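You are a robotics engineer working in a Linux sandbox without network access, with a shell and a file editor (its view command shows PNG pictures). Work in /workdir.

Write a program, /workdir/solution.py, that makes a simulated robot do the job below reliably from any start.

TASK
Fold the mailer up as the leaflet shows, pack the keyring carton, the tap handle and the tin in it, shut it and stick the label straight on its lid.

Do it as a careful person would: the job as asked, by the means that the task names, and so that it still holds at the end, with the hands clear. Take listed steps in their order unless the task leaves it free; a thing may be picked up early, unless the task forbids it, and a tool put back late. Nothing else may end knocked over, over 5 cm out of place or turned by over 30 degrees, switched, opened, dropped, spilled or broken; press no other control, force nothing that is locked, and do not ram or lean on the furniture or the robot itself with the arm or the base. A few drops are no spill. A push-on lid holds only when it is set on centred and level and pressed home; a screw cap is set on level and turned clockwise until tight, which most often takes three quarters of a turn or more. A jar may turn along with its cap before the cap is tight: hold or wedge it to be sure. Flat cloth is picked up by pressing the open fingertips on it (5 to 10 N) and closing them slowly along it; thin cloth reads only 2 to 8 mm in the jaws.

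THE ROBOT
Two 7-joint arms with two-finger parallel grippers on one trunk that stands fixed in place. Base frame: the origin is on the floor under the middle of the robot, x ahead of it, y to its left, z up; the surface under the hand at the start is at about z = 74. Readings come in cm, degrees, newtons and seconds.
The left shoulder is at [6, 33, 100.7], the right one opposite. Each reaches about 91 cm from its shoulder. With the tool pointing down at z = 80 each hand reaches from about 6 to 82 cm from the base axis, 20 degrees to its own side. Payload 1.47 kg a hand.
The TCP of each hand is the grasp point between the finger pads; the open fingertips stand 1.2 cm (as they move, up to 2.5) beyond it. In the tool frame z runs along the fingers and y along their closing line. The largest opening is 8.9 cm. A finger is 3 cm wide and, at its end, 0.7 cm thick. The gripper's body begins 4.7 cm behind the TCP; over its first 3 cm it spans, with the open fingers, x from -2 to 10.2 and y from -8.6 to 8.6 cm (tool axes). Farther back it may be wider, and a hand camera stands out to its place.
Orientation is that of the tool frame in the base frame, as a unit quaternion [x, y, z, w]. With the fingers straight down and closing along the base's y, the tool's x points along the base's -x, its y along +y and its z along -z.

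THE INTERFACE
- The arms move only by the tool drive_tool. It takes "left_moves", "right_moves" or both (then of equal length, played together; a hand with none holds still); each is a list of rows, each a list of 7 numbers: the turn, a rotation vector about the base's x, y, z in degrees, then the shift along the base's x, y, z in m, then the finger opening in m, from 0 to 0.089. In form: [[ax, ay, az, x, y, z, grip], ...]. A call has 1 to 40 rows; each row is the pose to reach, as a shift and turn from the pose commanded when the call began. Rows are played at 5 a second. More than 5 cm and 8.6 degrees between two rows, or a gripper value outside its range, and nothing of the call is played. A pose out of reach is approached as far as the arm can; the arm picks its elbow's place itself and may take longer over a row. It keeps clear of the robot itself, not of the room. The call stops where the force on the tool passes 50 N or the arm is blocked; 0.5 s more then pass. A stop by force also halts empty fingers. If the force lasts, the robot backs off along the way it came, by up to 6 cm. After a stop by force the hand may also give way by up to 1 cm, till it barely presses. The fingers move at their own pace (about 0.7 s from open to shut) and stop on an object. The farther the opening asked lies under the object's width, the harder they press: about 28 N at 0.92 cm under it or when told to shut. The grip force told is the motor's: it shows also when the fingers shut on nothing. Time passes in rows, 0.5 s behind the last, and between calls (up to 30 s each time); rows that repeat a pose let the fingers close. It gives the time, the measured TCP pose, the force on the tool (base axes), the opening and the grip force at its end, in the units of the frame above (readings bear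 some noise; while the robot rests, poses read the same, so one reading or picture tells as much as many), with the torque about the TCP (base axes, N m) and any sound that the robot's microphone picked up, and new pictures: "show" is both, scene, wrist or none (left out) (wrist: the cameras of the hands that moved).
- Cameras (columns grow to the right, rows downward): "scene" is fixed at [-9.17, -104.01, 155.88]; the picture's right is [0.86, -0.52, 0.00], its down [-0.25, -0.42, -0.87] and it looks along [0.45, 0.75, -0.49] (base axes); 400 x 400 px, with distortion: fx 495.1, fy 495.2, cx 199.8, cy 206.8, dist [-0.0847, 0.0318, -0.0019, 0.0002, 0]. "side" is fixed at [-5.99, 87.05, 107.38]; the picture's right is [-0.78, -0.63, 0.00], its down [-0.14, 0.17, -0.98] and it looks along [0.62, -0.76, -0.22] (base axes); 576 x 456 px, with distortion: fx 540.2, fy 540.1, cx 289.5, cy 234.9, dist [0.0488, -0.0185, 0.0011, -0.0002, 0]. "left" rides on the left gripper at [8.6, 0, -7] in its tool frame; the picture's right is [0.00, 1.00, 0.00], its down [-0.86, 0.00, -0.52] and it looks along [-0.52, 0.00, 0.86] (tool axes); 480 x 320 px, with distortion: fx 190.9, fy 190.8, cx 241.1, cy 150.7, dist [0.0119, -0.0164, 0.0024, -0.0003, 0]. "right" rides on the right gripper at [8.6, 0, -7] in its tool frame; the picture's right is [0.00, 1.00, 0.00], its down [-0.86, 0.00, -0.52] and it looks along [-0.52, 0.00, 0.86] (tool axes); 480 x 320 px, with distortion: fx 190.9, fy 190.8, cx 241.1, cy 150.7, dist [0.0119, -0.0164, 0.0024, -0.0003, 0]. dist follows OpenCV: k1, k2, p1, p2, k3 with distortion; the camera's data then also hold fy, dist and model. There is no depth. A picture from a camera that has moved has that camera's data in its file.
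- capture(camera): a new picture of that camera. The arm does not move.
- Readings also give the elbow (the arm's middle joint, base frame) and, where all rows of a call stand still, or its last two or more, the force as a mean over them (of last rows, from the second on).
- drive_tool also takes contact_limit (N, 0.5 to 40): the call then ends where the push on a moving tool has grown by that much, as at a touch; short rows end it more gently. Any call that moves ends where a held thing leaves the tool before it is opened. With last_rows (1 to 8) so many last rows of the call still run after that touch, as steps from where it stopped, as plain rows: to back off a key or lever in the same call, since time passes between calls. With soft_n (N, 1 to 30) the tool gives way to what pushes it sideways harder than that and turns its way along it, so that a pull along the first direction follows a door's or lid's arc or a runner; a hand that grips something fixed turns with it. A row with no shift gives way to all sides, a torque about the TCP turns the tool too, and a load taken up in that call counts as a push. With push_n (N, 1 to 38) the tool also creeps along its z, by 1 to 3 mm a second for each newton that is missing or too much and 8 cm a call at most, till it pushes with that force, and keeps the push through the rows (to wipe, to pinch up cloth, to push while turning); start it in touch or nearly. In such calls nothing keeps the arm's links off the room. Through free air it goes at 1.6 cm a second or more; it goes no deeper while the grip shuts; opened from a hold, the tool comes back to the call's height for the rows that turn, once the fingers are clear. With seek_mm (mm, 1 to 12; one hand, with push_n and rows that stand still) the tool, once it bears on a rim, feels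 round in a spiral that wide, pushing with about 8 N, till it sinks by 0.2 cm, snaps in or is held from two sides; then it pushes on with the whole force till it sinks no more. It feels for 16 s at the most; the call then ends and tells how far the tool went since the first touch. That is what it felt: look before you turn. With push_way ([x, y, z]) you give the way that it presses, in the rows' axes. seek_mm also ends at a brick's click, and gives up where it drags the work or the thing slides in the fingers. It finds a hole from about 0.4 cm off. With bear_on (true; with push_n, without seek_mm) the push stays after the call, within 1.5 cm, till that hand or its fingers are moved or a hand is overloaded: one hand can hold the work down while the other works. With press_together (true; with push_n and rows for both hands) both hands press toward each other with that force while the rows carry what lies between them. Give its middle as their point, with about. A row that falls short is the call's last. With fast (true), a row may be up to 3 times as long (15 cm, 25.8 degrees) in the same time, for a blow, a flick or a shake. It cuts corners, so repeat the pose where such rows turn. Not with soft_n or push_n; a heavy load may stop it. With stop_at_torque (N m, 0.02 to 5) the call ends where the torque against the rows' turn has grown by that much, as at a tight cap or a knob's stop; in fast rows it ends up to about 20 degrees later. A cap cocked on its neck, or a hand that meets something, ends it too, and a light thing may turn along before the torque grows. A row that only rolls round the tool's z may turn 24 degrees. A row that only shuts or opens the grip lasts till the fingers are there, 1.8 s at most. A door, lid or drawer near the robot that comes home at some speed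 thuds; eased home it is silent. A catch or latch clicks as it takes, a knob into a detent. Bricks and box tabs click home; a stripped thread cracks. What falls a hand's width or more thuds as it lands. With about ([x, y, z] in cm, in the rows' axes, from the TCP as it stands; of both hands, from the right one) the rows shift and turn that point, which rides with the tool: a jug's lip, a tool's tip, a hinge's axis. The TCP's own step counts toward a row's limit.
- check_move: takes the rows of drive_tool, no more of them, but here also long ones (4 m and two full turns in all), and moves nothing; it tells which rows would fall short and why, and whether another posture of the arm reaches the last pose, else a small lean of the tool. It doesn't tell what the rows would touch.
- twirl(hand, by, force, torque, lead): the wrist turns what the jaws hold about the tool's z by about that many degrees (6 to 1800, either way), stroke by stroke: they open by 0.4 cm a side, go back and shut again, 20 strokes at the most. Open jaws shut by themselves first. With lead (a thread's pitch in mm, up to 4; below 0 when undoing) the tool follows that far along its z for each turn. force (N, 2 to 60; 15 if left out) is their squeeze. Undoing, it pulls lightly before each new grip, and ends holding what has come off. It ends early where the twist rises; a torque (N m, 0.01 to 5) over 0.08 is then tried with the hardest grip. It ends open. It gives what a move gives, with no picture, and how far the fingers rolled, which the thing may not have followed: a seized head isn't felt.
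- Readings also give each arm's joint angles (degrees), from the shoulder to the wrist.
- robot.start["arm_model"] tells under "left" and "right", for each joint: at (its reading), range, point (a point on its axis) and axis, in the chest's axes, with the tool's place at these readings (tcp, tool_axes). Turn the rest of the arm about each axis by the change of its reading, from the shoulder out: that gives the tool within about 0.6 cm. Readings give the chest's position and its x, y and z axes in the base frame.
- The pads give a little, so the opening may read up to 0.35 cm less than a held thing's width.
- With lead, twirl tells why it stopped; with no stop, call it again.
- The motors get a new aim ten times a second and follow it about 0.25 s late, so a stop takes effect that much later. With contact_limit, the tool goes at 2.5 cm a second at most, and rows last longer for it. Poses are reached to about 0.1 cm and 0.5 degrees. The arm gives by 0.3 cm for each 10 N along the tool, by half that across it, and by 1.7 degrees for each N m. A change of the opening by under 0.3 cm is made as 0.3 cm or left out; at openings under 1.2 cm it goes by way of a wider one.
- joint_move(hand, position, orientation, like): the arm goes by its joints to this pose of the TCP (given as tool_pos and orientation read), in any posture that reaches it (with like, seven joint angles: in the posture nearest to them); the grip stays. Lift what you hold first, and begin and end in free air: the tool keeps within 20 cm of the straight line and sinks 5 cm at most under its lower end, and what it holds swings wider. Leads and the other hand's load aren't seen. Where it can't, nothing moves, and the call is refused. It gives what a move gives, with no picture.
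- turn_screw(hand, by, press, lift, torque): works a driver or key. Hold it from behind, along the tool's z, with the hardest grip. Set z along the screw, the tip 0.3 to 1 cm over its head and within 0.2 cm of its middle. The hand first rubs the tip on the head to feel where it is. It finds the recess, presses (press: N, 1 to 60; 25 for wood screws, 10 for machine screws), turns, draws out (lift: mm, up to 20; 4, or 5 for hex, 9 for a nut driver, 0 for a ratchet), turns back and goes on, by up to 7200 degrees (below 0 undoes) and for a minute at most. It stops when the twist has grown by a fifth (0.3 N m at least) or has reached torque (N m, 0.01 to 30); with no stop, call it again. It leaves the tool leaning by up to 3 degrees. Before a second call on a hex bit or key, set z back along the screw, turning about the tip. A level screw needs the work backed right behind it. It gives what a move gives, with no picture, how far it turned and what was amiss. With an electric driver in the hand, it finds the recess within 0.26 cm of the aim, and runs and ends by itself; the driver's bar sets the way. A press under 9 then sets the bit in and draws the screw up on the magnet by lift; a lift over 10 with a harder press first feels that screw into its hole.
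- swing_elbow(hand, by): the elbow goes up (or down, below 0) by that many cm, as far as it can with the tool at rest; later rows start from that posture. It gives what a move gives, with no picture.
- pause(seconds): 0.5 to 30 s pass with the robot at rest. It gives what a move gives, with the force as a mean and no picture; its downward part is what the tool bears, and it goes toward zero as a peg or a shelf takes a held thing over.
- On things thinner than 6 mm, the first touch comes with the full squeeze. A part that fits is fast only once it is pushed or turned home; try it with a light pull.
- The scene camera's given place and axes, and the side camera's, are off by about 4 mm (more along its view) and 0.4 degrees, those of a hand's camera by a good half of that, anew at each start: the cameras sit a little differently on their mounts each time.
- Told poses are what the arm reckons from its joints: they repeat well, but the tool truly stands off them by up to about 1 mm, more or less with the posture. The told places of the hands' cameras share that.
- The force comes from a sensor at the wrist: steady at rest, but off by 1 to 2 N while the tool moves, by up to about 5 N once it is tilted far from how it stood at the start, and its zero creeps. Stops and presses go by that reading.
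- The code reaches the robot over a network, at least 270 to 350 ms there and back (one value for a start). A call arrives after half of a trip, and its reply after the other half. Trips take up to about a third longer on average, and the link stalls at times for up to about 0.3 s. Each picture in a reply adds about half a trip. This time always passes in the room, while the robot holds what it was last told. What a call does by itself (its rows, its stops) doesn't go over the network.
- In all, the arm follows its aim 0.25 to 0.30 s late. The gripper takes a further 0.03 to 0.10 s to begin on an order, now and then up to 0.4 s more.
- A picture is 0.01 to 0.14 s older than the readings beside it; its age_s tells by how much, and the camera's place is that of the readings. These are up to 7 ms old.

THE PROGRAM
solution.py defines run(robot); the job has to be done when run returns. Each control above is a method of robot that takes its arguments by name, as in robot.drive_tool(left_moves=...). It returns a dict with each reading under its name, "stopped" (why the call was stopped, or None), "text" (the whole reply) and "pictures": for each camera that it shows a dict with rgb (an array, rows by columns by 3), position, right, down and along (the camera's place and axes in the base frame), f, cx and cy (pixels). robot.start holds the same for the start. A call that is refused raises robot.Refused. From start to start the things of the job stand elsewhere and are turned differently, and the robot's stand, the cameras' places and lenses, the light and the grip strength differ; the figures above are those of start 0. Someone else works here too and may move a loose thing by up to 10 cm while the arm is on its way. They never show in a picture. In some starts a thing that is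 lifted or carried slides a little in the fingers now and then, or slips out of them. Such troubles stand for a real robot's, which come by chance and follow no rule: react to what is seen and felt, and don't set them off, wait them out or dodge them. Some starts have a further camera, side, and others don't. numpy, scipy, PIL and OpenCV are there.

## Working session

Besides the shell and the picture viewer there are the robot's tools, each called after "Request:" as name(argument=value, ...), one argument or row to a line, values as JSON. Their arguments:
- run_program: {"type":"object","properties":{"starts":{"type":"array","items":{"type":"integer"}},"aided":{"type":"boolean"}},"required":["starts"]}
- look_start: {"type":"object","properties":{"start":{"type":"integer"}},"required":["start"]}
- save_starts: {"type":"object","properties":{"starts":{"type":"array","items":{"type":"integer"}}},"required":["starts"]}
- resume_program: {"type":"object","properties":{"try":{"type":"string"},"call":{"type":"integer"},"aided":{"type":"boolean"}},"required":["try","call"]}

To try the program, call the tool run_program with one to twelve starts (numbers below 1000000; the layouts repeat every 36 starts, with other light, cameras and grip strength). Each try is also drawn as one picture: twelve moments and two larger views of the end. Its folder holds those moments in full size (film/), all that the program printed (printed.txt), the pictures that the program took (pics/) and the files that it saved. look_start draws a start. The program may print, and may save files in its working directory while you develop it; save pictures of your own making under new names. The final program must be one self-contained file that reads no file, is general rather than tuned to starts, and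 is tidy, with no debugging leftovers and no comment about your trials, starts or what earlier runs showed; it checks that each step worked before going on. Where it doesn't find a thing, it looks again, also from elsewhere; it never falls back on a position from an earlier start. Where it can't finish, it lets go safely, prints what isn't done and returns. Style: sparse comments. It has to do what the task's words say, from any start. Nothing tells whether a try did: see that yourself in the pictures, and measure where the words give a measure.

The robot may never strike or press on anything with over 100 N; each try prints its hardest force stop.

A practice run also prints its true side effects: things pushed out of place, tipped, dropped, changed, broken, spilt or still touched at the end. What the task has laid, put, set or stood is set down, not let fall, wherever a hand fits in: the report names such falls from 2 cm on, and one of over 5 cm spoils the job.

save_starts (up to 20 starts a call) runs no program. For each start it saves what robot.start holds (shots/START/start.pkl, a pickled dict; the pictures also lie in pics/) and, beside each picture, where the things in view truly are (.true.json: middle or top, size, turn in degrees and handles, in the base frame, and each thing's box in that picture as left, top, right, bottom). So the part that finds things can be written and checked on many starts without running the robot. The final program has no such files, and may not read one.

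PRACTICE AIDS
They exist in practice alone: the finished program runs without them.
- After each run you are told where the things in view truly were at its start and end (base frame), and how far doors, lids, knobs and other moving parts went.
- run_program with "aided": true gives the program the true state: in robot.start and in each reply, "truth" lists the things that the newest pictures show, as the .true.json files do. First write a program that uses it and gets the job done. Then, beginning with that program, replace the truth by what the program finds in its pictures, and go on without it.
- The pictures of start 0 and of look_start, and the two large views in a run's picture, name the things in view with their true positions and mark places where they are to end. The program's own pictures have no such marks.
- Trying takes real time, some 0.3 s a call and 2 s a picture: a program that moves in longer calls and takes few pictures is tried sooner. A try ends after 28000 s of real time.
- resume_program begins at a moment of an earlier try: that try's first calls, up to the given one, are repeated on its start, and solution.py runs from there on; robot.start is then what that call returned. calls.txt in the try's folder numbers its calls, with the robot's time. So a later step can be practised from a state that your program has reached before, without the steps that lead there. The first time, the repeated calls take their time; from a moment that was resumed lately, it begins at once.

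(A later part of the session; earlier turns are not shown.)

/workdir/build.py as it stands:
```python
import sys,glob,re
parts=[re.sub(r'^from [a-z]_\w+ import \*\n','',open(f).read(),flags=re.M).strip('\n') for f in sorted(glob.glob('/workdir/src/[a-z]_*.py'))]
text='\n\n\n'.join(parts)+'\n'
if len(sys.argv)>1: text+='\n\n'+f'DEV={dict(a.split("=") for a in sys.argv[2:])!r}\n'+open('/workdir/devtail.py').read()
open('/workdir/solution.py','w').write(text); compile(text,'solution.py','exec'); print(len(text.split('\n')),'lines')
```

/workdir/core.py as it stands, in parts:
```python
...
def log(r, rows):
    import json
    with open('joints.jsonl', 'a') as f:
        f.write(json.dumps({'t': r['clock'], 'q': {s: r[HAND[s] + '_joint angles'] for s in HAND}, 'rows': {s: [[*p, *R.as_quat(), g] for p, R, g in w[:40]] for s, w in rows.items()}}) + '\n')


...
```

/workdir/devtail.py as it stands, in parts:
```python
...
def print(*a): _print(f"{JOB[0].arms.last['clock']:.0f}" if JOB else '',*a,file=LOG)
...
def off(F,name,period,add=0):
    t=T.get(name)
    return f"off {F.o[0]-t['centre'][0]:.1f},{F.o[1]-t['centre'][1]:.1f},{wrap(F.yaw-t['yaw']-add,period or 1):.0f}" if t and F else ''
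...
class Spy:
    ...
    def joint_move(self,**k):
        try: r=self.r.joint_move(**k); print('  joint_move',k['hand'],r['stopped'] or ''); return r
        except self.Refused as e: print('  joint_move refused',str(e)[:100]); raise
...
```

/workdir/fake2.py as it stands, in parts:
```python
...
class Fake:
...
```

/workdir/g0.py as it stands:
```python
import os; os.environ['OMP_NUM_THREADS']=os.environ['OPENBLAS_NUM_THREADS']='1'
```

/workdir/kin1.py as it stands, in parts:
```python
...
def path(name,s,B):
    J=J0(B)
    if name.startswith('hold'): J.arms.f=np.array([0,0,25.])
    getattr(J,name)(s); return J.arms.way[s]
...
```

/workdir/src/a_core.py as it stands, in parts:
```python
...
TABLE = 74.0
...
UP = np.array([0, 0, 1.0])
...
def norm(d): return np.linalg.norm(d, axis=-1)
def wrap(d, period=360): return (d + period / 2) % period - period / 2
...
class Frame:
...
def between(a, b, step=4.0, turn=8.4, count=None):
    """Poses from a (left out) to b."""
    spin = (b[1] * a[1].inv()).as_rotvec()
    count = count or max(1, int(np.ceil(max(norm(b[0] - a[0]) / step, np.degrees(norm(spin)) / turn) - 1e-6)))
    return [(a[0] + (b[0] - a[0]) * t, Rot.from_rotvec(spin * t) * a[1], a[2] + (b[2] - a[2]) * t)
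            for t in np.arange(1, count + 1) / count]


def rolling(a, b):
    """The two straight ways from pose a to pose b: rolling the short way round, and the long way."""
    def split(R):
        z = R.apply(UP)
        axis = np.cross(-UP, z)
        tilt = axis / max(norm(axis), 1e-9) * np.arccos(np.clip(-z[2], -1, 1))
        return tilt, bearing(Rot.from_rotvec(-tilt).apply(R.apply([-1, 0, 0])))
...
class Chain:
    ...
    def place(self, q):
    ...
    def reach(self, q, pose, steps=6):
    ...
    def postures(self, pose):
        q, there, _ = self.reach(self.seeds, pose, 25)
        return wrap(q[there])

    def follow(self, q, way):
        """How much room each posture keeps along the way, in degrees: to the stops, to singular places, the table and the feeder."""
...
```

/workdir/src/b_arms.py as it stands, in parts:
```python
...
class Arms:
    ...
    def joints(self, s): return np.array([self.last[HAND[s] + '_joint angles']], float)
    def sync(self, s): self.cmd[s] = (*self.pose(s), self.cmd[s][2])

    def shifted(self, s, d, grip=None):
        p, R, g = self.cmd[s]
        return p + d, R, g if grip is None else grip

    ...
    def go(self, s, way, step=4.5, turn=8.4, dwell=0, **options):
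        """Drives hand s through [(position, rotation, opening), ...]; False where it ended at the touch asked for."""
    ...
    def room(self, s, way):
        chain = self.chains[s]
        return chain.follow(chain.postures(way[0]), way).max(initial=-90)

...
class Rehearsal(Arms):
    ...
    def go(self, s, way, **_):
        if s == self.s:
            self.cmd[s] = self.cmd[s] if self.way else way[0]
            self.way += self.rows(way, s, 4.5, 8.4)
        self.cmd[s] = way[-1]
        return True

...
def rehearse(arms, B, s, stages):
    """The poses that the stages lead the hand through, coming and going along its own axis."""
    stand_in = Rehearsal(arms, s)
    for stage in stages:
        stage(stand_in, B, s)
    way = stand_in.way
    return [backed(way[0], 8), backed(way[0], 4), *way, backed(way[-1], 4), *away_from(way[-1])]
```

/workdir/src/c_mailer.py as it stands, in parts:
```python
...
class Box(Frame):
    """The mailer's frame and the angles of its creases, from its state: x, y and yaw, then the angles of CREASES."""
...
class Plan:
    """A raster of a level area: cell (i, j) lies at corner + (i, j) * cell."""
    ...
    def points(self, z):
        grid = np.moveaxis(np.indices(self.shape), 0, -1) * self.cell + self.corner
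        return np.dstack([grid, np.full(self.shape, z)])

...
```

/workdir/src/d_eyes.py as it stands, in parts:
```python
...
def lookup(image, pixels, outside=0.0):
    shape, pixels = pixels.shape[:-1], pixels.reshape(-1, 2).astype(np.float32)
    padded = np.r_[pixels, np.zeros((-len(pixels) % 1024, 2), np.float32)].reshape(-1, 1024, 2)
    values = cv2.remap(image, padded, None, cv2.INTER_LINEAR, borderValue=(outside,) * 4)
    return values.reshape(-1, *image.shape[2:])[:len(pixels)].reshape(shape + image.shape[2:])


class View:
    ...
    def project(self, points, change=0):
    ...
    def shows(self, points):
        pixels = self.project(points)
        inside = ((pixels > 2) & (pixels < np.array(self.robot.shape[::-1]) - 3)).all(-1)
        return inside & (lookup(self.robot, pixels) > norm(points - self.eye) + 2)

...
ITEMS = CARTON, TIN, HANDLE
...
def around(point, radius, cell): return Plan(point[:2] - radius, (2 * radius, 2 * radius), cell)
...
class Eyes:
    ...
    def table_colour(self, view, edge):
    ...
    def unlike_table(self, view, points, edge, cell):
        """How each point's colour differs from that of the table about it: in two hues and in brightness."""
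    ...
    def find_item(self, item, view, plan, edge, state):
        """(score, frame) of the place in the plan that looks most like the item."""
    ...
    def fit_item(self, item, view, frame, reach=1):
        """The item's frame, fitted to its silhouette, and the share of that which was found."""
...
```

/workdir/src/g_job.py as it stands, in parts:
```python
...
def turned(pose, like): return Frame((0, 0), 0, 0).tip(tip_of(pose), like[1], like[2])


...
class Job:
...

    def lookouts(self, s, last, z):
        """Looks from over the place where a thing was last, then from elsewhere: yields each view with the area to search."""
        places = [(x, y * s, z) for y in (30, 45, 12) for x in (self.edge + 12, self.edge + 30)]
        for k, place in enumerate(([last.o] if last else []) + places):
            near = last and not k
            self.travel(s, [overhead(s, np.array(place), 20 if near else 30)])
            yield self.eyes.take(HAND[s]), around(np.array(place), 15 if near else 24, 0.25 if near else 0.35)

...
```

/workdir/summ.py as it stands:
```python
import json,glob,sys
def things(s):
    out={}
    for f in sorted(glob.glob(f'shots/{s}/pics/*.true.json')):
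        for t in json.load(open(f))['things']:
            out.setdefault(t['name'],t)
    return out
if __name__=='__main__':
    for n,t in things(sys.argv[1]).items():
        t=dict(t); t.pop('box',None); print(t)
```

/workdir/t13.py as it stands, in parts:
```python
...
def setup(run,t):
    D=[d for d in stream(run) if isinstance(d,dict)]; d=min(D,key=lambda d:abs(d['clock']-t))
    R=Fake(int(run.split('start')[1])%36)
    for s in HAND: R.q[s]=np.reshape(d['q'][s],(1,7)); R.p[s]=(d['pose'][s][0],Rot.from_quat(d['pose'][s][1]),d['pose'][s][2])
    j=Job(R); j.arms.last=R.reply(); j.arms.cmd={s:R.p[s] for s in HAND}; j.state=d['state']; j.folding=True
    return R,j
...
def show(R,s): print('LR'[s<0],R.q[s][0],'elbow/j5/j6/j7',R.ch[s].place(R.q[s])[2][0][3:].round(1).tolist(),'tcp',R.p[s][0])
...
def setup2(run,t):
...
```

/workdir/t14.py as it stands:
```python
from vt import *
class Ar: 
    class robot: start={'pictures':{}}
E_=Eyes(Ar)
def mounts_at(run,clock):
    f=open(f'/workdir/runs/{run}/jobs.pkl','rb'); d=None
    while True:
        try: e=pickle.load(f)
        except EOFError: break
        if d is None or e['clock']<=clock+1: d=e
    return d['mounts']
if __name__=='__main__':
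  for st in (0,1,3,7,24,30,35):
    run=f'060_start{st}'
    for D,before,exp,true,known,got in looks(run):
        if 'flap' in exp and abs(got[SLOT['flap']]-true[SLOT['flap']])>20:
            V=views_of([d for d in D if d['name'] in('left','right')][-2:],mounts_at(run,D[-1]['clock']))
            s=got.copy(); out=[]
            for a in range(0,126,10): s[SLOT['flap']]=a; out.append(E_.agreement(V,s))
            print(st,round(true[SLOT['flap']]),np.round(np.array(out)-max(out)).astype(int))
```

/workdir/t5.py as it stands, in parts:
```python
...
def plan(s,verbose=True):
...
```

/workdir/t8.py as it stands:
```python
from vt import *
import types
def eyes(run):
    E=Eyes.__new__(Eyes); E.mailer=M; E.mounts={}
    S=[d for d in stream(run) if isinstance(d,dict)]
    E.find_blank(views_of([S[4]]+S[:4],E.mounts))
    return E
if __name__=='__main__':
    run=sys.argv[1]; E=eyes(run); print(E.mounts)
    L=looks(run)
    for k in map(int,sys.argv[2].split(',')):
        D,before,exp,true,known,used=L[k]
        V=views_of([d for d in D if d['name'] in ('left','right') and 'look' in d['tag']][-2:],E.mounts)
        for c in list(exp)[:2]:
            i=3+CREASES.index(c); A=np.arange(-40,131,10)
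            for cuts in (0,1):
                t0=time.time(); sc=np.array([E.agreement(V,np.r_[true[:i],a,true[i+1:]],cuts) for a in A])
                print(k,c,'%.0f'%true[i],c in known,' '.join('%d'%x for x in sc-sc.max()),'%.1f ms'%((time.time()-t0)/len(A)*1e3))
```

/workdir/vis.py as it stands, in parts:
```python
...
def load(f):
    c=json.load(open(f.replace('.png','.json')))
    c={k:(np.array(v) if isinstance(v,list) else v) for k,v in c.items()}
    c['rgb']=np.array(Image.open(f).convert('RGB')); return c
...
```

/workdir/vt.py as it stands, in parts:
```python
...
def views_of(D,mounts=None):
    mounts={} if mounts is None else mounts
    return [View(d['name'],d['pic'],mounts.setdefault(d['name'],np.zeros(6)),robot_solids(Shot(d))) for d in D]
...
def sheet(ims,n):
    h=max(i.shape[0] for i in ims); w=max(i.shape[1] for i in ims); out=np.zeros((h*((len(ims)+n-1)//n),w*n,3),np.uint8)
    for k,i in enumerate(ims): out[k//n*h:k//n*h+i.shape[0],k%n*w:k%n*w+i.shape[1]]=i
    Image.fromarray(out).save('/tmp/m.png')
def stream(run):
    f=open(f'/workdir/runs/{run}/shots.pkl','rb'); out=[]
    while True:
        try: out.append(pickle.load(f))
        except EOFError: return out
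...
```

```bash
cd /workdir && awk '$1>=575 && $1<=740' runs/065_start12/log.txt | cut -c1-150; awk '$1>=225 && $1<=360' runs/065_start12/log.txt | grep -v Trouble| cut -c1-120;  head -12 runs/065_start2/log.txt; cat runs/06*/log.txt | grep -c "joint_move refused"; cat runs/06*/log.txt | grep "joint_move refused" | cut -c1-170 | sed 's/^[0-9]* *//' | sort | uniq -c | sort -rn | head -5; cat runs/065*/log.txt | grep -c joint_move; sed -n 60,100p fake2.py
```

```text
584   hold_front L -1,-2,0g0.3 -3,-1,10g0.3
584 LOOK @47.5,5.5,343 q0.80 err 0.3,-0.0,-0.4 FW=86(90)
588   joint_move right 
601   SHORT right hand out of reach, approached as far as the arm can: row 1 (row 1: the arm would meet the robot's body; short by 3.7 cm and 0.0 degr
602 Trouble: the right arm fell short
602   SHORT right hand out of reach, approached as far as the arm can: row 1 (row 1: the arm would meet the robot's body; short by 2.9 cm and 0.0 degr
604   joint_move right 
619 LOOK @47.3,5.5,343 q0.94 RFE=-0
629   hold_front L -1,-2,0g0.3 -3,-1,12g0.3
629 LOOK @47.6,5.4,343 q0.83 err 0.3,-0.0,-0.5 FW=87(90)
634   joint_move right 
648   SHORT right hand out of reach, approached as far as the arm can: row 1 (row 1: the arm would meet the robot's body; short by 3.3 cm and 0.0 degr
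649 Trouble: the right arm fell short
649   SHORT right hand out of reach, approached as far as the arm can: row 1 (row 1: the arm would meet the robot's body; short by 3.0 cm and 0.0 degr
650   joint_move right 
665 LOOK @47.4,5.4,343 q0.94 RFE=-0
675   hold_front L 0,-2,0g0.3 -3,-1,12g0.3
675 LOOK @47.7,5.2,342 q0.82 err 0.3,-0.1,-0.6 FW=87(90)
680   joint_move right 
694   SHORT right hand out of reach, approached as far as the arm can: row 1 (row 1: the arm would meet the robot's body; short by 3.2 cm and 0.0 degr
695 Trouble: the right arm fell short
695   SHORT right hand out of reach, approached as far as the arm can: row 1 (row 1: the arm would meet the robot's body; short by 3.0 cm and 0.0 degr
696   joint_move right 
711 LOOK @47.6,5.3,342 q0.94 RFE=-0
722   hold_front L 0,-2,0g0.3 -3,-2,10g0.3
722 LOOK @47.8,5.1,342 q0.83 err 0.3,-0.1,-0.6 FW=87(90)
726   joint_move right 
226   fold_back R 0,0,1 3,0,19 -1,0,0
228 LOOK @46.3,5.8,342 q0.87 BW=92 LBE=-24(-28) RBE=-17?
232   joint_move right 
239   fold_back_ear R 0,0,1
239   STOP stopped in row 1 (right hand): the arm was blocked (forearm on something outside) [-2.0, -1.0, 4.0] [3.0, -1.
243   fold_back_ear R 0,0,0
250 LOOK @46.2,5.8,342 q0.95 BW=93? RBE=-27?
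262   hold_side L 0,0,0 -3,0,19 -4,0,23
262 LOOK @46.3,5.8,342 q0.93
266   joint_move right 
273   fold_back_ear R 0,0,1
273   STOP stopped in row 1 (right hand): the arm was blocked (forearm on something outside) [-3.0, -2.0, 5.0] [3.0, -0.
277   fold_back_ear R 0,0,0
283 LOOK @46.3,5.8,343 q0.96 BW=93? RBE=-27?
295   hold_side L 0,0,0 -2,0,17 -5,1,25
295 LOOK @46.3,5.8,343 q0.93
299   joint_move right 
307   fold_back_ear R 1,0,1
307   STOP stopped in row 1 (right hand): the arm was blocked (forearm on something outside) [-3.0, -1.0, 5.0] [3.0, -0.
312   fold_back_ear R 0,1,1
318 LOOK @46.3,5.7,343 q0.95 BW=93? RBE=-28?
330   hold_side L 0,0,0 -6,1,20 -5,1,22
330 LOOK @46.4,5.8,343 q0.93
334   joint_move right 
351   fold_back_ear R 0,0,0 -1,-1,-2 -1,0,-2
360 LOOK @46.4,5.8,343 q0.95 BW=74 RBE=88?
16 BLANK [40.2, 12.2, 331.2] err [0.2, 0.2, 0.2]
16   label 1.39 @49.9,-28.0,24 off -0.2,0.0,4
16   label 0.54 @50.7,-26.4,12 off 0.6,1.6,-8
16   find_item keyring carton 0.55 @63.9,29.4,135 off -0.1,-0.1,0
16   find_item keyring carton 0.61 @64.2,29.4,135 off 0.2,-0.1,0
16   find_item tin 0.50 @57.9,48.6,0 off 0.5,0.6,0
16   find_item tin 0.53 @57.5,-20.6,0 off 0.1,-68.6,0
16   find_item tap handle 0.82 @33.9,48.2,270 off 0.1,0.2,-1
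16   find_item tap handle 0.21 @53.9,-20.6,18 off 20.1,-68.6,107
16 GOAL [44.0, 15.0, 0.0] 1 edge 26.25
16 DRAG keyring carton [62.5, 40.5]
23   find_item keyring carton 0.64 @64.0,29.7,135 off 0.0,0.2,0
0
163
            for c,a in (e or {}).items(): j.state[3+CREASES.index(c)]=a
    out=[]; g_job.Job=J; g_job.print=lambda *a: None if a[0].startswith('The mailer is') else out.append(a); run(R); g_job.Job=Job
    print(st,f'T{R.t:.0f} jm{R.jm} cpu{time.time()-t0:.0f}',*out,R.bad,flush=True)
if __name__=='__main__':
    for st in map(int,sys.argv[1:]): sim(st)
```

```bash
cd /workdir && cat > /tmp/a.py <<'E'
import sys; sys.path.insert(0,'/workdir')
from t13 import *
R,j=setup2('065_start12',584); B=j.box; s=-1; A=j.arms; c=A.chains[s]
way=rehearse(A,B,s,[fold_front_ear]); first=turned(A.cmd[s],way[0]); way=[first,*between(first,way[0]),*way]
park=np.array([35,-24,110.]); there=(park,*way[0][1:]); P=c.postures(there); room=c.follow(P,between(there,way[0])+way)
k=np.argsort(-room)[:40:4]; print(np.c_[room[k],P[k]])
q=P[k[0]][None]
for pose in (between(there,way[0])+way)[::4]:
    q,ok,pts=c.reach(q,pose,30); print(q[0],pose[0],c.follow(q,[pose]))
print([c.follow(A.joints(s),l+way) for l in rolling(A.cmd[s],way[0])])
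E
python3 /tmp/a.py; python3 - <<'E'
import sys; sys.path.insert(0,'/workdir')
from t13 import *
for t in (602,619,649,665,722): 
    R,j=setup('065_start12',t); show(R,-1)
E
```

```text
[[  23.6   96.3  -87.8  -36.2  135.9  -46.5   96.8  -97.2]
 [  22.8  -79.9   90.4  144.7  135.4  -48.7  100.   -94.8]
 [  17.5   83.6  -78.6  -37.6  137.5  -38.2   87.  -106.3]
 [   6.2  109.8  -96.5  -32.   134.3  -53.5  108.3  -89. ]
 [  -9.7  -14.3  -47.9    9.   138.5   30.9   80.8 -174.2]
 [ -10.6  -39.8  -53.    22.2  136.6   43.    92.3  173. ]
 [ -11.5   69.9  -69.2  -36.1  138.9  -27.7   78.6 -117.1]
 [ -11.8  -33.9  -51.3   19.4  137.1   40.3   89.2  175.9]
 [ -12.7  -45.2  -54.8   24.4  136.1   45.4   95.3  170.4]
 [ -13.1 -120.3   63.   147.   139.8  -19.3   74.4 -125.5]]
[ 97.2 -88.1 -38.4 140.3 -48.5  93.2 -94.4] [ 34.6 -21.6 107.9] [27.6]
[103.6 -83.2 -51.1 152.3 -60.5  76.7 -81.5] [ 33.  -12.1  99.3] [28.7]
[109.2 -77.4 -63.7 157.4 -73.7  65.5 -71.7] [31.5 -7.3 92.4] [23.6]
[120.4 -71.1 -89.  154.7 -97.4  52.5 -62.1] [33.1 -4.3 81.9] [26.3]
[123.3 -73.5 -98.4 143.2 -99.2  48.8 -72.6] [41.2 -5.6 78.6] [32.6]
[135.7 -75.  -99.3 133.5 -98.9  50.6 -69.8] [43.5 -0.2 78.6] [30.9]
[128.5 -71.1 -89.  135.9 -86.9  53.8 -76. ] [43.9 -2.3 85.2] [35.]
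[array([-35.]), array([-14.6])]
R [ -24.1  -57.1   33.1  158.8   69.7   75.8 -140.8] elbow/j5/j6/j7 [[-13.1, -21.3, 120.3], [21.7, -25.2, 118.3], [21.7, -25.2, 118.3], [30.6, -22.0, 110.4]] tcp [ 33.5 -12.8  98.9]
R [ -24.1  -57.1   33.1  158.8   69.7   75.8 -140.8] elbow/j5/j6/j7 [[-13.1, -21.3, 120.3], [21.7, -25.2, 118.3], [21.7, -25.2, 118.3], [30.6, -22.0, 110.4]] tcp [ 33.5 -12.8  98.9]
R [ -24.3  -57.2   33.2  158.7   69.6   75.8 -140.7] elbow/j5/j6/j7 [[-13.1, -21.2, 120.3], [21.7, -25.1, 118.3], [21.7, -25.1, 118.3], [30.7, -22.0, 110.4]] tcp [ 33.5 -12.9  98.9]
R [ -24.3  -57.2   33.2  158.7   69.6   75.8 -140.7] elbow/j5/j6/j7 [[-13.1, -21.2, 120.3], [21.7, -25.1, 118.3], [21.7, -25.1, 118.3], [30.7, -22.0, 110.4]] tcp [ 33.5 -12.9  98.9]
R [ -24.2  -57.1   33.   159.    69.8   75.7 -140.8] elbow/j5/j6/j7 [[-13.1, -21.3, 120.3], [21.7, -25.3, 118.2], [21.7, -25.3, 118.2], [30.6, -22.1, 110.3]] tcp [ 33.5 -12.9  98.8]
```

```bash
cd /workdir && cat > exp2.py <<'E'
job=Job(robot); A=job.arms; s=-1; c=A.chains[s]
np.set_printoptions(precision=0,suppress=True,linewidth=170)
def jm(pose,like):
    try:
        A.last=robot.joint_move(hand='right',position=pose[0].tolist(),orientation=pose[1].as_quat().tolist(),like=list(map(float,like))); A.sync(s)
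        print('like',np.array(like),'got',A.joints(s)[0],A.last['text'].split('\n')[0][:60])
    except robot.Refused as e: print('refused',str(e)[:150])
B=Box(np.r_[47.5,5.5,-17,np.zeros(16)]); job.state=np.r_[47.5,5.5,-17,np.zeros(16)]; job.folding=True
A.go(1,[A.shifted(1,np.array([0,12,5.]))])
home=job.home(s); park=np.array([35,-24,110.])
for stage in (fold_front_ear,fold_back_ear):
    way=rehearse(A,B,s,[stage]); there=(park,*way[0][1:]); P=c.postures(there); room=c.follow(P,way)
    for k in np.argsort(-room)[[0,2,5,10,20,30]]:
        jm((home[0]+5*UP,*home[1:]),[-1.2,-50.4,18.7,161.1,58.9,59.1,-132.5]); jm(there,P[k])
E
python3 build.py dev look=0 items=0 resume=exp2.py
```

```text
1924 lines
```

Request:
run_program(
  starts=[12],
)

```text
start 12: the program ran to its end; ended at 81 s after 25 calls; force stops 0; side effects: none; picture: runs/066_start12/film.png
truly, at the start (base frame, cm): mailer middle [49.4, -3.7, 74.1], turned -103.0 degrees; keyring carton middle [63.5, 31.7, 74.8], turned 89.0 degrees; mailer inside top [49.8, -3.8, 74.3], turned -103.0 degrees; tap handle middle [31.6, 21.3, 74.9], turned -103.0 degrees; tin middle [49.2, 30.5, 74.9], turned -37.0 degrees; label middle [44.8, -36.4, 81.6], turned -104.0 degrees; mailer right outer wall middle [46.4, -16.1, 74.1], turned to -0.0 degrees (shut 90.0, open 0.0); mailer right front ear middle [38.6, -12.7, 74.1], turned to -0.0 degrees (shut 90.0, open 0.0); mailer front wall middle [41.1, -1.7, 74.1], turned to 0.0 degrees (shut 90.0, open 0.0); mailer right wall top middle [45.6, -19.7, 74.1], turned to -0.0 degrees (shut 90.0, open 0.0); mailer right back ear middle [54.9, -16.6, 74.1], turned to 0.0 degrees (shut 90.0, open 0.0); mailer left inner wall middle [54.0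, 15.9, 74.1], turned to -0.0 degrees (shut 90.0, open 0.0); mailer back wall middle [57.7, -5.6, 74.1], turned to -0.0 degrees (shut 90.0, open 0.0); mailer right inner wall middle [44.7, -23.2, 74.1], turned to -0.0 degrees (shut 90.0, open 0.0); mailer left wall top middle [53.2, 12.4, 74.1], turned to -0.0 degrees (shut 90.0, open 0.0); mailer left front ear middle [43.8, 9.2, 74.1], turned to -0.0 degrees (shut 90.0, open 0.0)
truly, at the end (base frame, cm): mailer middle [49.4, -3.7, 74.1], turned -103.0 degrees; keyring carton middle [63.5, 31.7, 74.8], turned 89.0 degrees; mailer inside top [49.8, -3.8, 74.3], turned -103.0 degrees; tap handle middle [31.6, 21.3, 74.9], turned -103.0 degrees; tin middle [49.2, 30.5, 74.9], turned -37.0 degrees; label middle [44.8, -36.4, 81.6], turned -104.0 degrees; mailer right inner wall middle [44.7, -23.2, 74.1], turned to -0.0 degrees (shut 90.0, open 0.0); mailer right wall top middle [45.6, -19.7, 74.1], turned to -0.0 degrees (shut 90.0, open 0.0); mailer right front ear middle [38.6, -12.7, 74.1], turned to -0.0 degrees (shut 90.0, open 0.0); mailer right outer wall middle [46.4, -16.1, 74.1], turned to -0.0 degrees (shut 90.0, open 0.0); label feeder middle [50.7, -37.8, 77.7], turned -104.0 degrees; mailer left inner wall middle [54.0, 15.9, 74.1], turned to -0.0 degrees (shut 90.0, open 0.0); leaflet middle [83.8, 23.6, 87.3], turned -94.0 degrees; mailer right back ear middle [54.9, -16.6, 74.1], turned to 0.0 degrees (shut 90.0, open 0.0); mailer left wall top middle [53.2, 12.4, 74.1], turned to -0.0 degrees (shut 90.0, open 0.0); mailer front wall middle [41.1, -1.7, 74.1], turned to 0.0 degrees (shut 90.0, open 0.0)
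truly, parts that move: mailer right outer wall turns from 90 (shut) to 0 (open) degrees: -0 at the start, -0 to -0 on the way, -0 at the end; mailer right front ear turns from 90 (shut) to 0 (open) degrees: -0 at the start, -0 to -0 on the way, -0 at the end; mailer front wall turns from 90 (shut) to 0 (open) degrees: 0 at the start, 0 to 0 on the way, 0 at the end; mailer right wall top turns from 90 (shut) to 0 (open) degrees: -0 at the start, -0 to -0 on the way, -0 at the end; mailer right back ear turns from 90 (shut) to 0 (open) degrees: 0 at the start, 0 to 0 on the way, 0 at the end; mailer left inner wall turns from 90 (shut) to 0 (open) degrees: -0 at the start, -0 to -0 on the way, -0 at the end; mailer back wall turns from 90 (shut) to 0 (open) degrees: -0 at the start, -0 to -0 on the way, -0 at the end; mailer right inner wall turns from 90 (shut) to 0 (open) degrees: -0 at the start, -0 to -0 on the way, -0 at the end
81 like [ 67. -88. -51. 147. -20.  66. -43.] got [ 52. -71. -47. 148.   2.  63. -62.] clock: 80.6
```

```bash
cd /workdir && grep -v "joint_move right $" runs/066_start12/log.txt | cut -c1-200
```

```text
4 like [  -1.  -50.   19.  161.   59.   59. -132.] got [   0.  -50.   14.  154.   52.   64. -127.] clock: 3.6
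8 like [-80.  90. 145. 135. -49. 100. -95.] got [-106.   72.  143.  138.  -31.   81. -114.] clock: 7.9
12 like [  -1.  -50.   19.  161.   59.   59. -132.] got [  -0.  -50.   14.  154.   52.   64. -127.] clock: 11.6
15 like [-76.  93. 146. 135. -50. 103. -93.] got [-106.   72.  143.  138.  -31.   81. -114.] clock: 15.3
20 like [  -1.  -50.   19.  161.   59.   59. -132.] got [   0.  -50.   14.  154.   52.   64. -127.] clock: 19.5
22 like [ 97. -88. -36. 136. -47.  97. -98.] got [  72.  -70.  -37.  139.  -29.   80. -116.] clock: 22.2
25 like [  -1.  -50.   19.  161.   59.   59. -132.] got [   0.  -50.   14.  154.   52.   64. -127.] clock: 24.8
30 like [ -14.  -17.    8.  115. -153.  -74.    4.] got [ -16.  -17.    9.  115. -152.  -74.    3.] clock: 29.9
35 like [  -1.  -50.   19.  161.   59.   59. -132.] got [   0.  -50.   14.  154.   52.   64. -127.] clock: 35.0
38 like [  79.  -76.  -38.  138.  -35.   84. -110.] got [  78.  -74.  -38.  138.  -34.   83. -111.] clock: 37.8
40 like [  -1.  -50.   19.  161.   59.   59. -132.] got [  -0.  -50.   14.  154.   52.   64. -127.] clock: 40.5
48 like [-31. -50.  18. 137.  39.  88. 177.] got [-34. -51.  20. 137.  40.  90. 175.] clock: 47.5
55 like [  -1.  -50.   19.  161.   59.   59. -132.] got [   0.  -50.   14.  154.   52.   64. -127.] clock: 54.6
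57 like [ 64. -84. -51. 147. -16.  65. -47.] got [ 52. -71. -47. 148.   2.  63. -62.] clock: 57.0
59 like [  -1.  -50.   19.  161.   59.   59. -132.] got [  -0.  -50.   14.  154.   52.   64. -127.] clock: 59.3
62 like [ 63. -83. -51. 147. -14.  65. -48.] got [ 52. -71. -47. 148.   2.  63. -62.] clock: 61.7
64 like [  -1.  -50.   19.  161.   59.   59. -132.] got [  -0.  -50.   14.  154.   52.   64. -127.] clock: 64.0
66 like [ 59. -79. -50. 147.  -9.  64. -53.] got [ 52. -71. -47. 148.   2.  63. -62.] clock: 66.4
69 like [  -1.  -50.   19.  161.   59.   59. -132.] got [  -0.  -50.   14.  154.   52.   64. -127.] clock: 68.8
71 like [ 56. -75. -49. 147.  -4.  63. -57.] got [ 55. -74. -48. 148.  -2.  63. -58.] clock: 71.2
74 like [  -1.  -50.   19.  161.   59.   59. -132.] got [  -0.  -50.   14.  154.   52.   64. -127.] clock: 73.6
76 like [ 72. -94. -51. 146. -26.  69. -37.] got [ 52. -71. -47. 148.   2.  63. -62.] clock: 75.9
78 like [  -1.  -50.   19.  161.   59.   59. -132.] got [  -0.  -50.   14.  154.   52.   64. -127.] clock: 78.2
81 like [ 67. -88. -51. 147. -20.  66. -43.] got [ 52. -71. -47. 148.   2.  63. -62.] clock: 80.6
```

```bash
cd /workdir && cat > /tmp/a.py <<'E'
import sys,re; sys.path.insert(0,'/workdir')
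from t13 import *
R=Fake(12); c=R.ch[-1]
for l in open('runs/066_start12/log.txt'):
    m=re.findall(r'\[(.*?)\]',l)
    if len(m)==2 and '161' not in m[0]:
        q=np.array([[float(x) for x in k.split()] for k in m]); P=c.place(q)[2]
        print(q[0,:3],P[0,2],P[0,3],'->',q[1,:3],P[1,2],P[1,3])
E
python3 /tmp/a.py
```

```text
[-80.  90. 145.] [ 11.1 -61.9 100.7] [ 14.  -61.3 105. ] -> [-106.   72.  143.] [ -1.7 -59.8 109.8] [  1.7 -59.4 113.7]
[-76.  93. 146.] [ 13.1 -61.4  99.2] [ 16.  -60.9 103.5] -> [-106.   72.  143.] [ -1.7 -59.8 109.8] [  1.7 -59.4 113.7]
[ 97. -88. -36.] [  9.6 -62.1 101.7] [ 12.6 -61.5 106. ] -> [ 72. -70. -37.] [ -2.5 -59.2 110.7] [  0.9 -58.8 114.7]
[-14. -17.   8.] [ -2.3 -30.9 128.7] [  2.7 -31.4 130.2] -> [-16. -17.   9.] [ -2.2 -30.6 128.7] [  2.7 -31.2 130.2]
[ 79. -76. -38.] [  0.6 -60.9 107.8] [  3.9 -60.5 111.8] -> [ 78. -74. -38.] [  0.1 -60.5 108.8] [  3.5 -60.1 112.8]
[-31. -50.  18.] [-13.3 -21.4 119.5] [ -9.7 -21.7 123.4] -> [-34. -51.  20.] [-12.9 -20.3 119.1] [ -9.3 -20.5 123. ]
[ 64. -84. -51.] [ -6.8 -59.2 103.8] [ -3.  -60.7 107.1] -> [ 52. -71. -47.] [-11.1 -54.8 110.2] [ -7.3 -56.3 113.6]
[ 63. -83. -51.] [ -7.2 -58.9 104.3] [ -3.4 -60.4 107.6] -> [ 52. -71. -47.] [-11.1 -54.8 110.2] [ -7.3 -56.3 113.6]
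[ 59. -79. -50.] [ -8.8 -57.7 106.3] [ -5.  -59.2 109.6] -> [ 52. -71. -47.] [-11.1 -54.8 110.2] [ -7.3 -56.3 113.6]
[ 56. -75. -49.] [ -9.8 -56.5 108.3] [ -6.  -57.9 111.6] -> [ 55. -74. -48.] [-10.2 -56.1 108.8] [ -6.4 -57.5 112.2]
[ 72. -94. -51.] [ -3.  -60.8  98.7] [  0.8 -62.3 102. ] -> [ 52. -71. -47.] [-11.1 -54.8 110.2] [ -7.3 -56.3 113.6]
[ 67. -88. -51.] [ -5.4 -60.  101.7] [ -1.6 -61.4 105. ] -> [ 52. -71. -47.] [-11.1 -54.8 110.2] [ -7.3 -56.3 113.6]
```

```bash
cd /workdir && cat vt.py | head -40; cat t7.py | head -50
```

```text
import sys,pickle,time,json,glob
sys.path.insert(0,'/workdir/src')
from d_eyes import *
from b_arms import *
from PIL import Image
np.set_printoptions(precision=2,suppress=True,linewidth=170)
ST0=pickle.load(open('/workdir/shots/0/start.pkl','rb'))
class Shot(Arms):
    def __init__(A,d):
        A.d=d; A.chains={s:Chain(s,ST0['arm_model'][HAND[s]],ST0['chest position']) for s in HAND}
    def pose(A,s): return A.d['pose'][s][0],Rot.from_quat(A.d['pose'][s][1])
    def opening(A,s): return A.d['pose'][s][2]
    def joints(A,s): return np.reshape(A.d['q'][s],(1,7))
def views_of(D,mounts=None):
    mounts={} if mounts is None else mounts
    return [View(d['name'],d['pic'],mounts.setdefault(d['name'],np.zeros(6)),robot_solids(Shot(d))) for d in D]
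def start_shots(s):
    r=pickle.load(open(f'/workdir/shots/{s}/start.pkl','rb'))
    return [dict(name=n,pic=p,q={s:r[h+'_joint angles'] for s,h in HAND.items()},pose={s:(np.array(r[h+'_tool_pos']),r[h+'_orientation'],r[h+'_opening']) for s,h in HAND.items()}) for n,p in r['pictures'].items()]
M=Mailer()
def draw(v,state=None,z=2,crop=None):
    im=np.clip(v.rgb,0,255).astype(np.uint8); im[v.robot<900]=im[v.robot<900]*0.7+[60,0,0]
    im=cv2.resize(im,None,fx=z,fy=z,interpolation=cv2.INTER_CUBIC)
    if state is not None:
        P=M.edges(state,v.eye)[0]; o,c=M.telling(state,v.eye); k=v.shows(P); px=(v.project(P)+0.5)*z-0.5
        for m,col in ((o&k,(255,0,255)),(c&k,(255,255,0))):
            for p in px[m]: cv2.circle(im,tuple(np.round(p*4).astype(int)),4,col,-1,shift=2)
    return im
def sheet(ims,n):
    h=max(i.shape[0] for i in ims); w=max(i.shape[1] for i in ims); out=np.zeros((h*((len(ims)+n-1)//n),w*n,3),np.uint8)
    for k,i in enumerate(ims): out[k//n*h:k//n*h+i.shape[0],k%n*w:k%n*w+i.shape[1]]=i
    Image.fromarray(out).save('/tmp/m.png')
def stream(run):
    f=open(f'/workdir/runs/{run}/shots.pkl','rb'); out=[]
    while True:
        try: out.append(pickle.load(f))
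        except EOFError: return out
def looks(run):
    out,D=[],[]
    for d in stream(run):
from t8 import *
L=looks(sys.argv[1]); ims=[]; E=eyes(sys.argv[1])
for k in map(int,sys.argv[2].split(',')):
    D,before,exp,true,known,used=L[k]
    D=[d for d in D if 'look' in d['tag']]
    for v in views_of([d for d in D if d['name'] in ('left','right')][-2:],E.mounts):
        v.rgb=255*(v.rgb/255)**0.6
        im=draw(v,true,z=2)
        c=np.clip(v.project(np.array([[*true[:2],TABLE+5]]))[0,0],130,350)
        ims.append(text(im[:420,int(c*2-240):int(c*2+240)].copy(),f'{k} {v.name} {list(exp)[:1]}'))
sheet(ims,4)
```

```bash
cd /workdir && cat > t17.py <<'E'
"""item finder on all logged seek/survey pictures: t17.py RUNS..."""
from t14 import *
import os
def jobs(run):
    f=open(f'/workdir/runs/{run}/jobs.pkl','rb'); out=[]
    while True:
        try: out.append(pickle.load(f))
        except EOFError: return out
def edge_of(run):
    return float([l for l in open(f'/workdir/runs/{run}/log.txt') if 'GOAL' in l][0].split('edge')[1])
if __name__=='__main__':
    run='065_start13'; D=[d for d in stream(run) if isinstance(d,dict) and d['name']=='left']; ims=[]
    for t in (48,62):
        d=min(D,key=lambda d:abs(d['clock']-t)); v=views_of([d])[0]; plan=around(np.array([78,8.]),15,0.25)
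        pts=plan.points(TABLE+1.1); off,shown=E_.unlike_table(v,pts,edge_of(run),0.25); print(np.exp(E_.table_colour(v,edge_of(run)))-10, lookup(v.rgb,v.project(np.array([[78,8,75.7],[70,0,74],[70,15,74]]))),off[60,60])
        odd=np.clip(np.maximum(norm(off[..., :2] * [1.5, 1]) / 0.12, np.maximum(off[..., 2] / 0.2, -off[..., 2] / 0.5)) - 0.4, 0, 1)
        for im in (lookup(v.rgb,v.project(pts)),np.dstack([odd*255]*3),np.dstack([shown*255]*3)): ims.append(cv2.resize(np.clip(im,0,255).astype(np.uint8),None,fx=2,fy=2))
    sheet(ims,6)
E
python3 t17.py
```

```text
[206.28 198.98 167.58] [[254.95 254.99 217.6 ]
 [221.01 215.74 183.37]
 [207.88 202.2  171.48]] [-0.02 -0.    0.2 ]
[215.8  208.4  175.76] [[254.68 254.67 185.69]
 [231.08 226.5  194.39]
 [221.77 214.71 183.82]] [-0.02  0.13  0.14]
```

View /tmp/m.png

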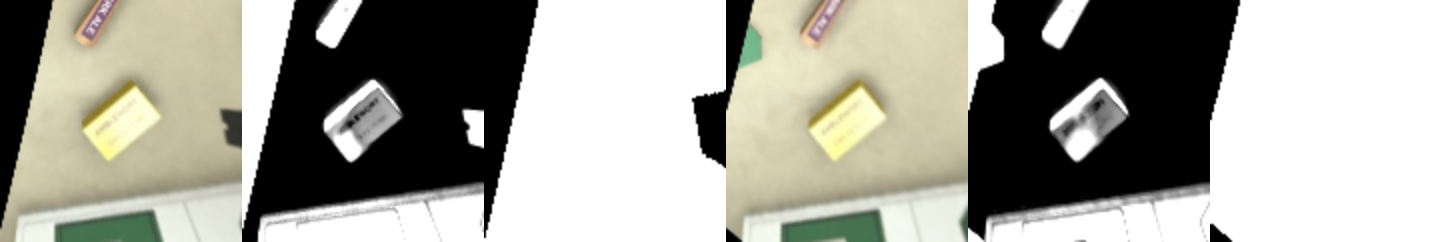

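```bash
cd /workdir && cat > t18.py <<'E'
"""bench of find_item: true score and best false score"""
from t17 import *
import lay
def cases():
    out=[]
    for run in sorted(os.path.basename(p) for p in glob.glob('/workdir/runs/06[05]_start*')):
        try: edge=edge_of(run)
        except Exception: continue
        D=[d for d in stream(run) if isinstance(d,dict) and d['name'] in ('left','right')]
        S=[d for d in D if 'survey' in d['tag']]; L=[d for d in D if 'lookouts' in d['tag'] and d['name']=='left']
        st=next(d['state'] for d in D if d['state'] is not None)
        for d in [S[0],S[2]]+L[:8]:
            out.append((run,edge,d,st if d['state'] is None else d['state']))
    return out
if not os.path.exists('/tmp/cases.pkl'): pickle.dump(cases(),open('/tmp/cases.pkl','wb'))
C=pickle.load(open('/tmp/cases.pkl','rb'))
def one(c):
    run,edge,d,st=c; v=views_of([d])[0]; out=[]
    for item in ITEMS:
        t=d['truth'].get(item.name)
        if not t: continue
        p=np.array(t['centre'])
        if norm(p[:2]-st[:2])<11 or not v.shows(p+np.array([[3,3,0],[-3,3,0],[3,-3,0],[-3,-3,0]])).all(): continue
        far='survey' in d['tag']
        plan=Plan((edge,-65),(55,130),0.4) if far else around(p,15,0.25)
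        if not far and norm(v.eye[:2]-p[:2])>22: continue
        sc,F=E_.find_item(item,v,plan,edge,st); ok=norm(F.o[:2]-p[:2])<1.6
        G,found=E_.fit_item(item,v,F)
        out.append((item.name,far,ok,sc,found,run,int(d['clock']),norm(G.o[:2]-p[:2]),abs(wrap(G.yaw-t['yaw'],item.period or 1))))
    return out
if __name__=='__main__':
    from multiprocessing import Pool
    cv2.setNumThreads(1)
    R=sum(Pool(2).map(one,C),[])
    for item in ITEMS:
        for far in (1,0):
            r=[x for x in R if x[0]==item.name and x[1]==far]; g=[x for x in r if x[2]]
            print(item.name,'far' if far else 'near',len(r),'score',np.percentile([x[3] for x in g],[0,5,25,50]),'found',np.percentile([x[4] for x in g],[0,5,50]),'err',np.percentile([x[7] for x in g],[50,100]),np.percentile([x[8] for x in g],[50,100]),'wrong',[(x[5][2:],x[6],round(x[3],2)) for x in r if not x[2]])
E
time python3 t18.py
```

```text
keyring carton far 31 score [0.53 0.54 0.61 0.69] found [0.43 0.45 0.51] err [0.31 0.67] [1.03 7.68] wrong []
keyring carton near 86 score [0.34 0.48 0.64 0.74] found [0.28 0.3  0.57] err [0.26 0.62] [0.75 8.42] wrong []
tin far 31 score [0.77 0.79 0.84 0.86] found [0.54 0.54 0.96] err [0.3  0.75] [0. 0.] wrong []
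tin near 99 score [0.78 0.82 0.87 0.9 ] found [0.29 0.37 0.83] err [0.21 0.92] [0. 0.] wrong [('0_start9', 118, np.float32(0.18))]
tap handle far 30 score [0.65 0.7  0.75 0.78] found [0.96 0.96 0.98] err [0.21 0.54] [0.34 0.9 ] wrong []
tap handle near 87 score [0.55 0.64 0.76 0.8 ] found [0.79 0.85 0.93] err [0.2  0.37] [0.35 1.09] wrong []
real	0m25.529s
user	0m46.377s
sys	0m1.428s
```

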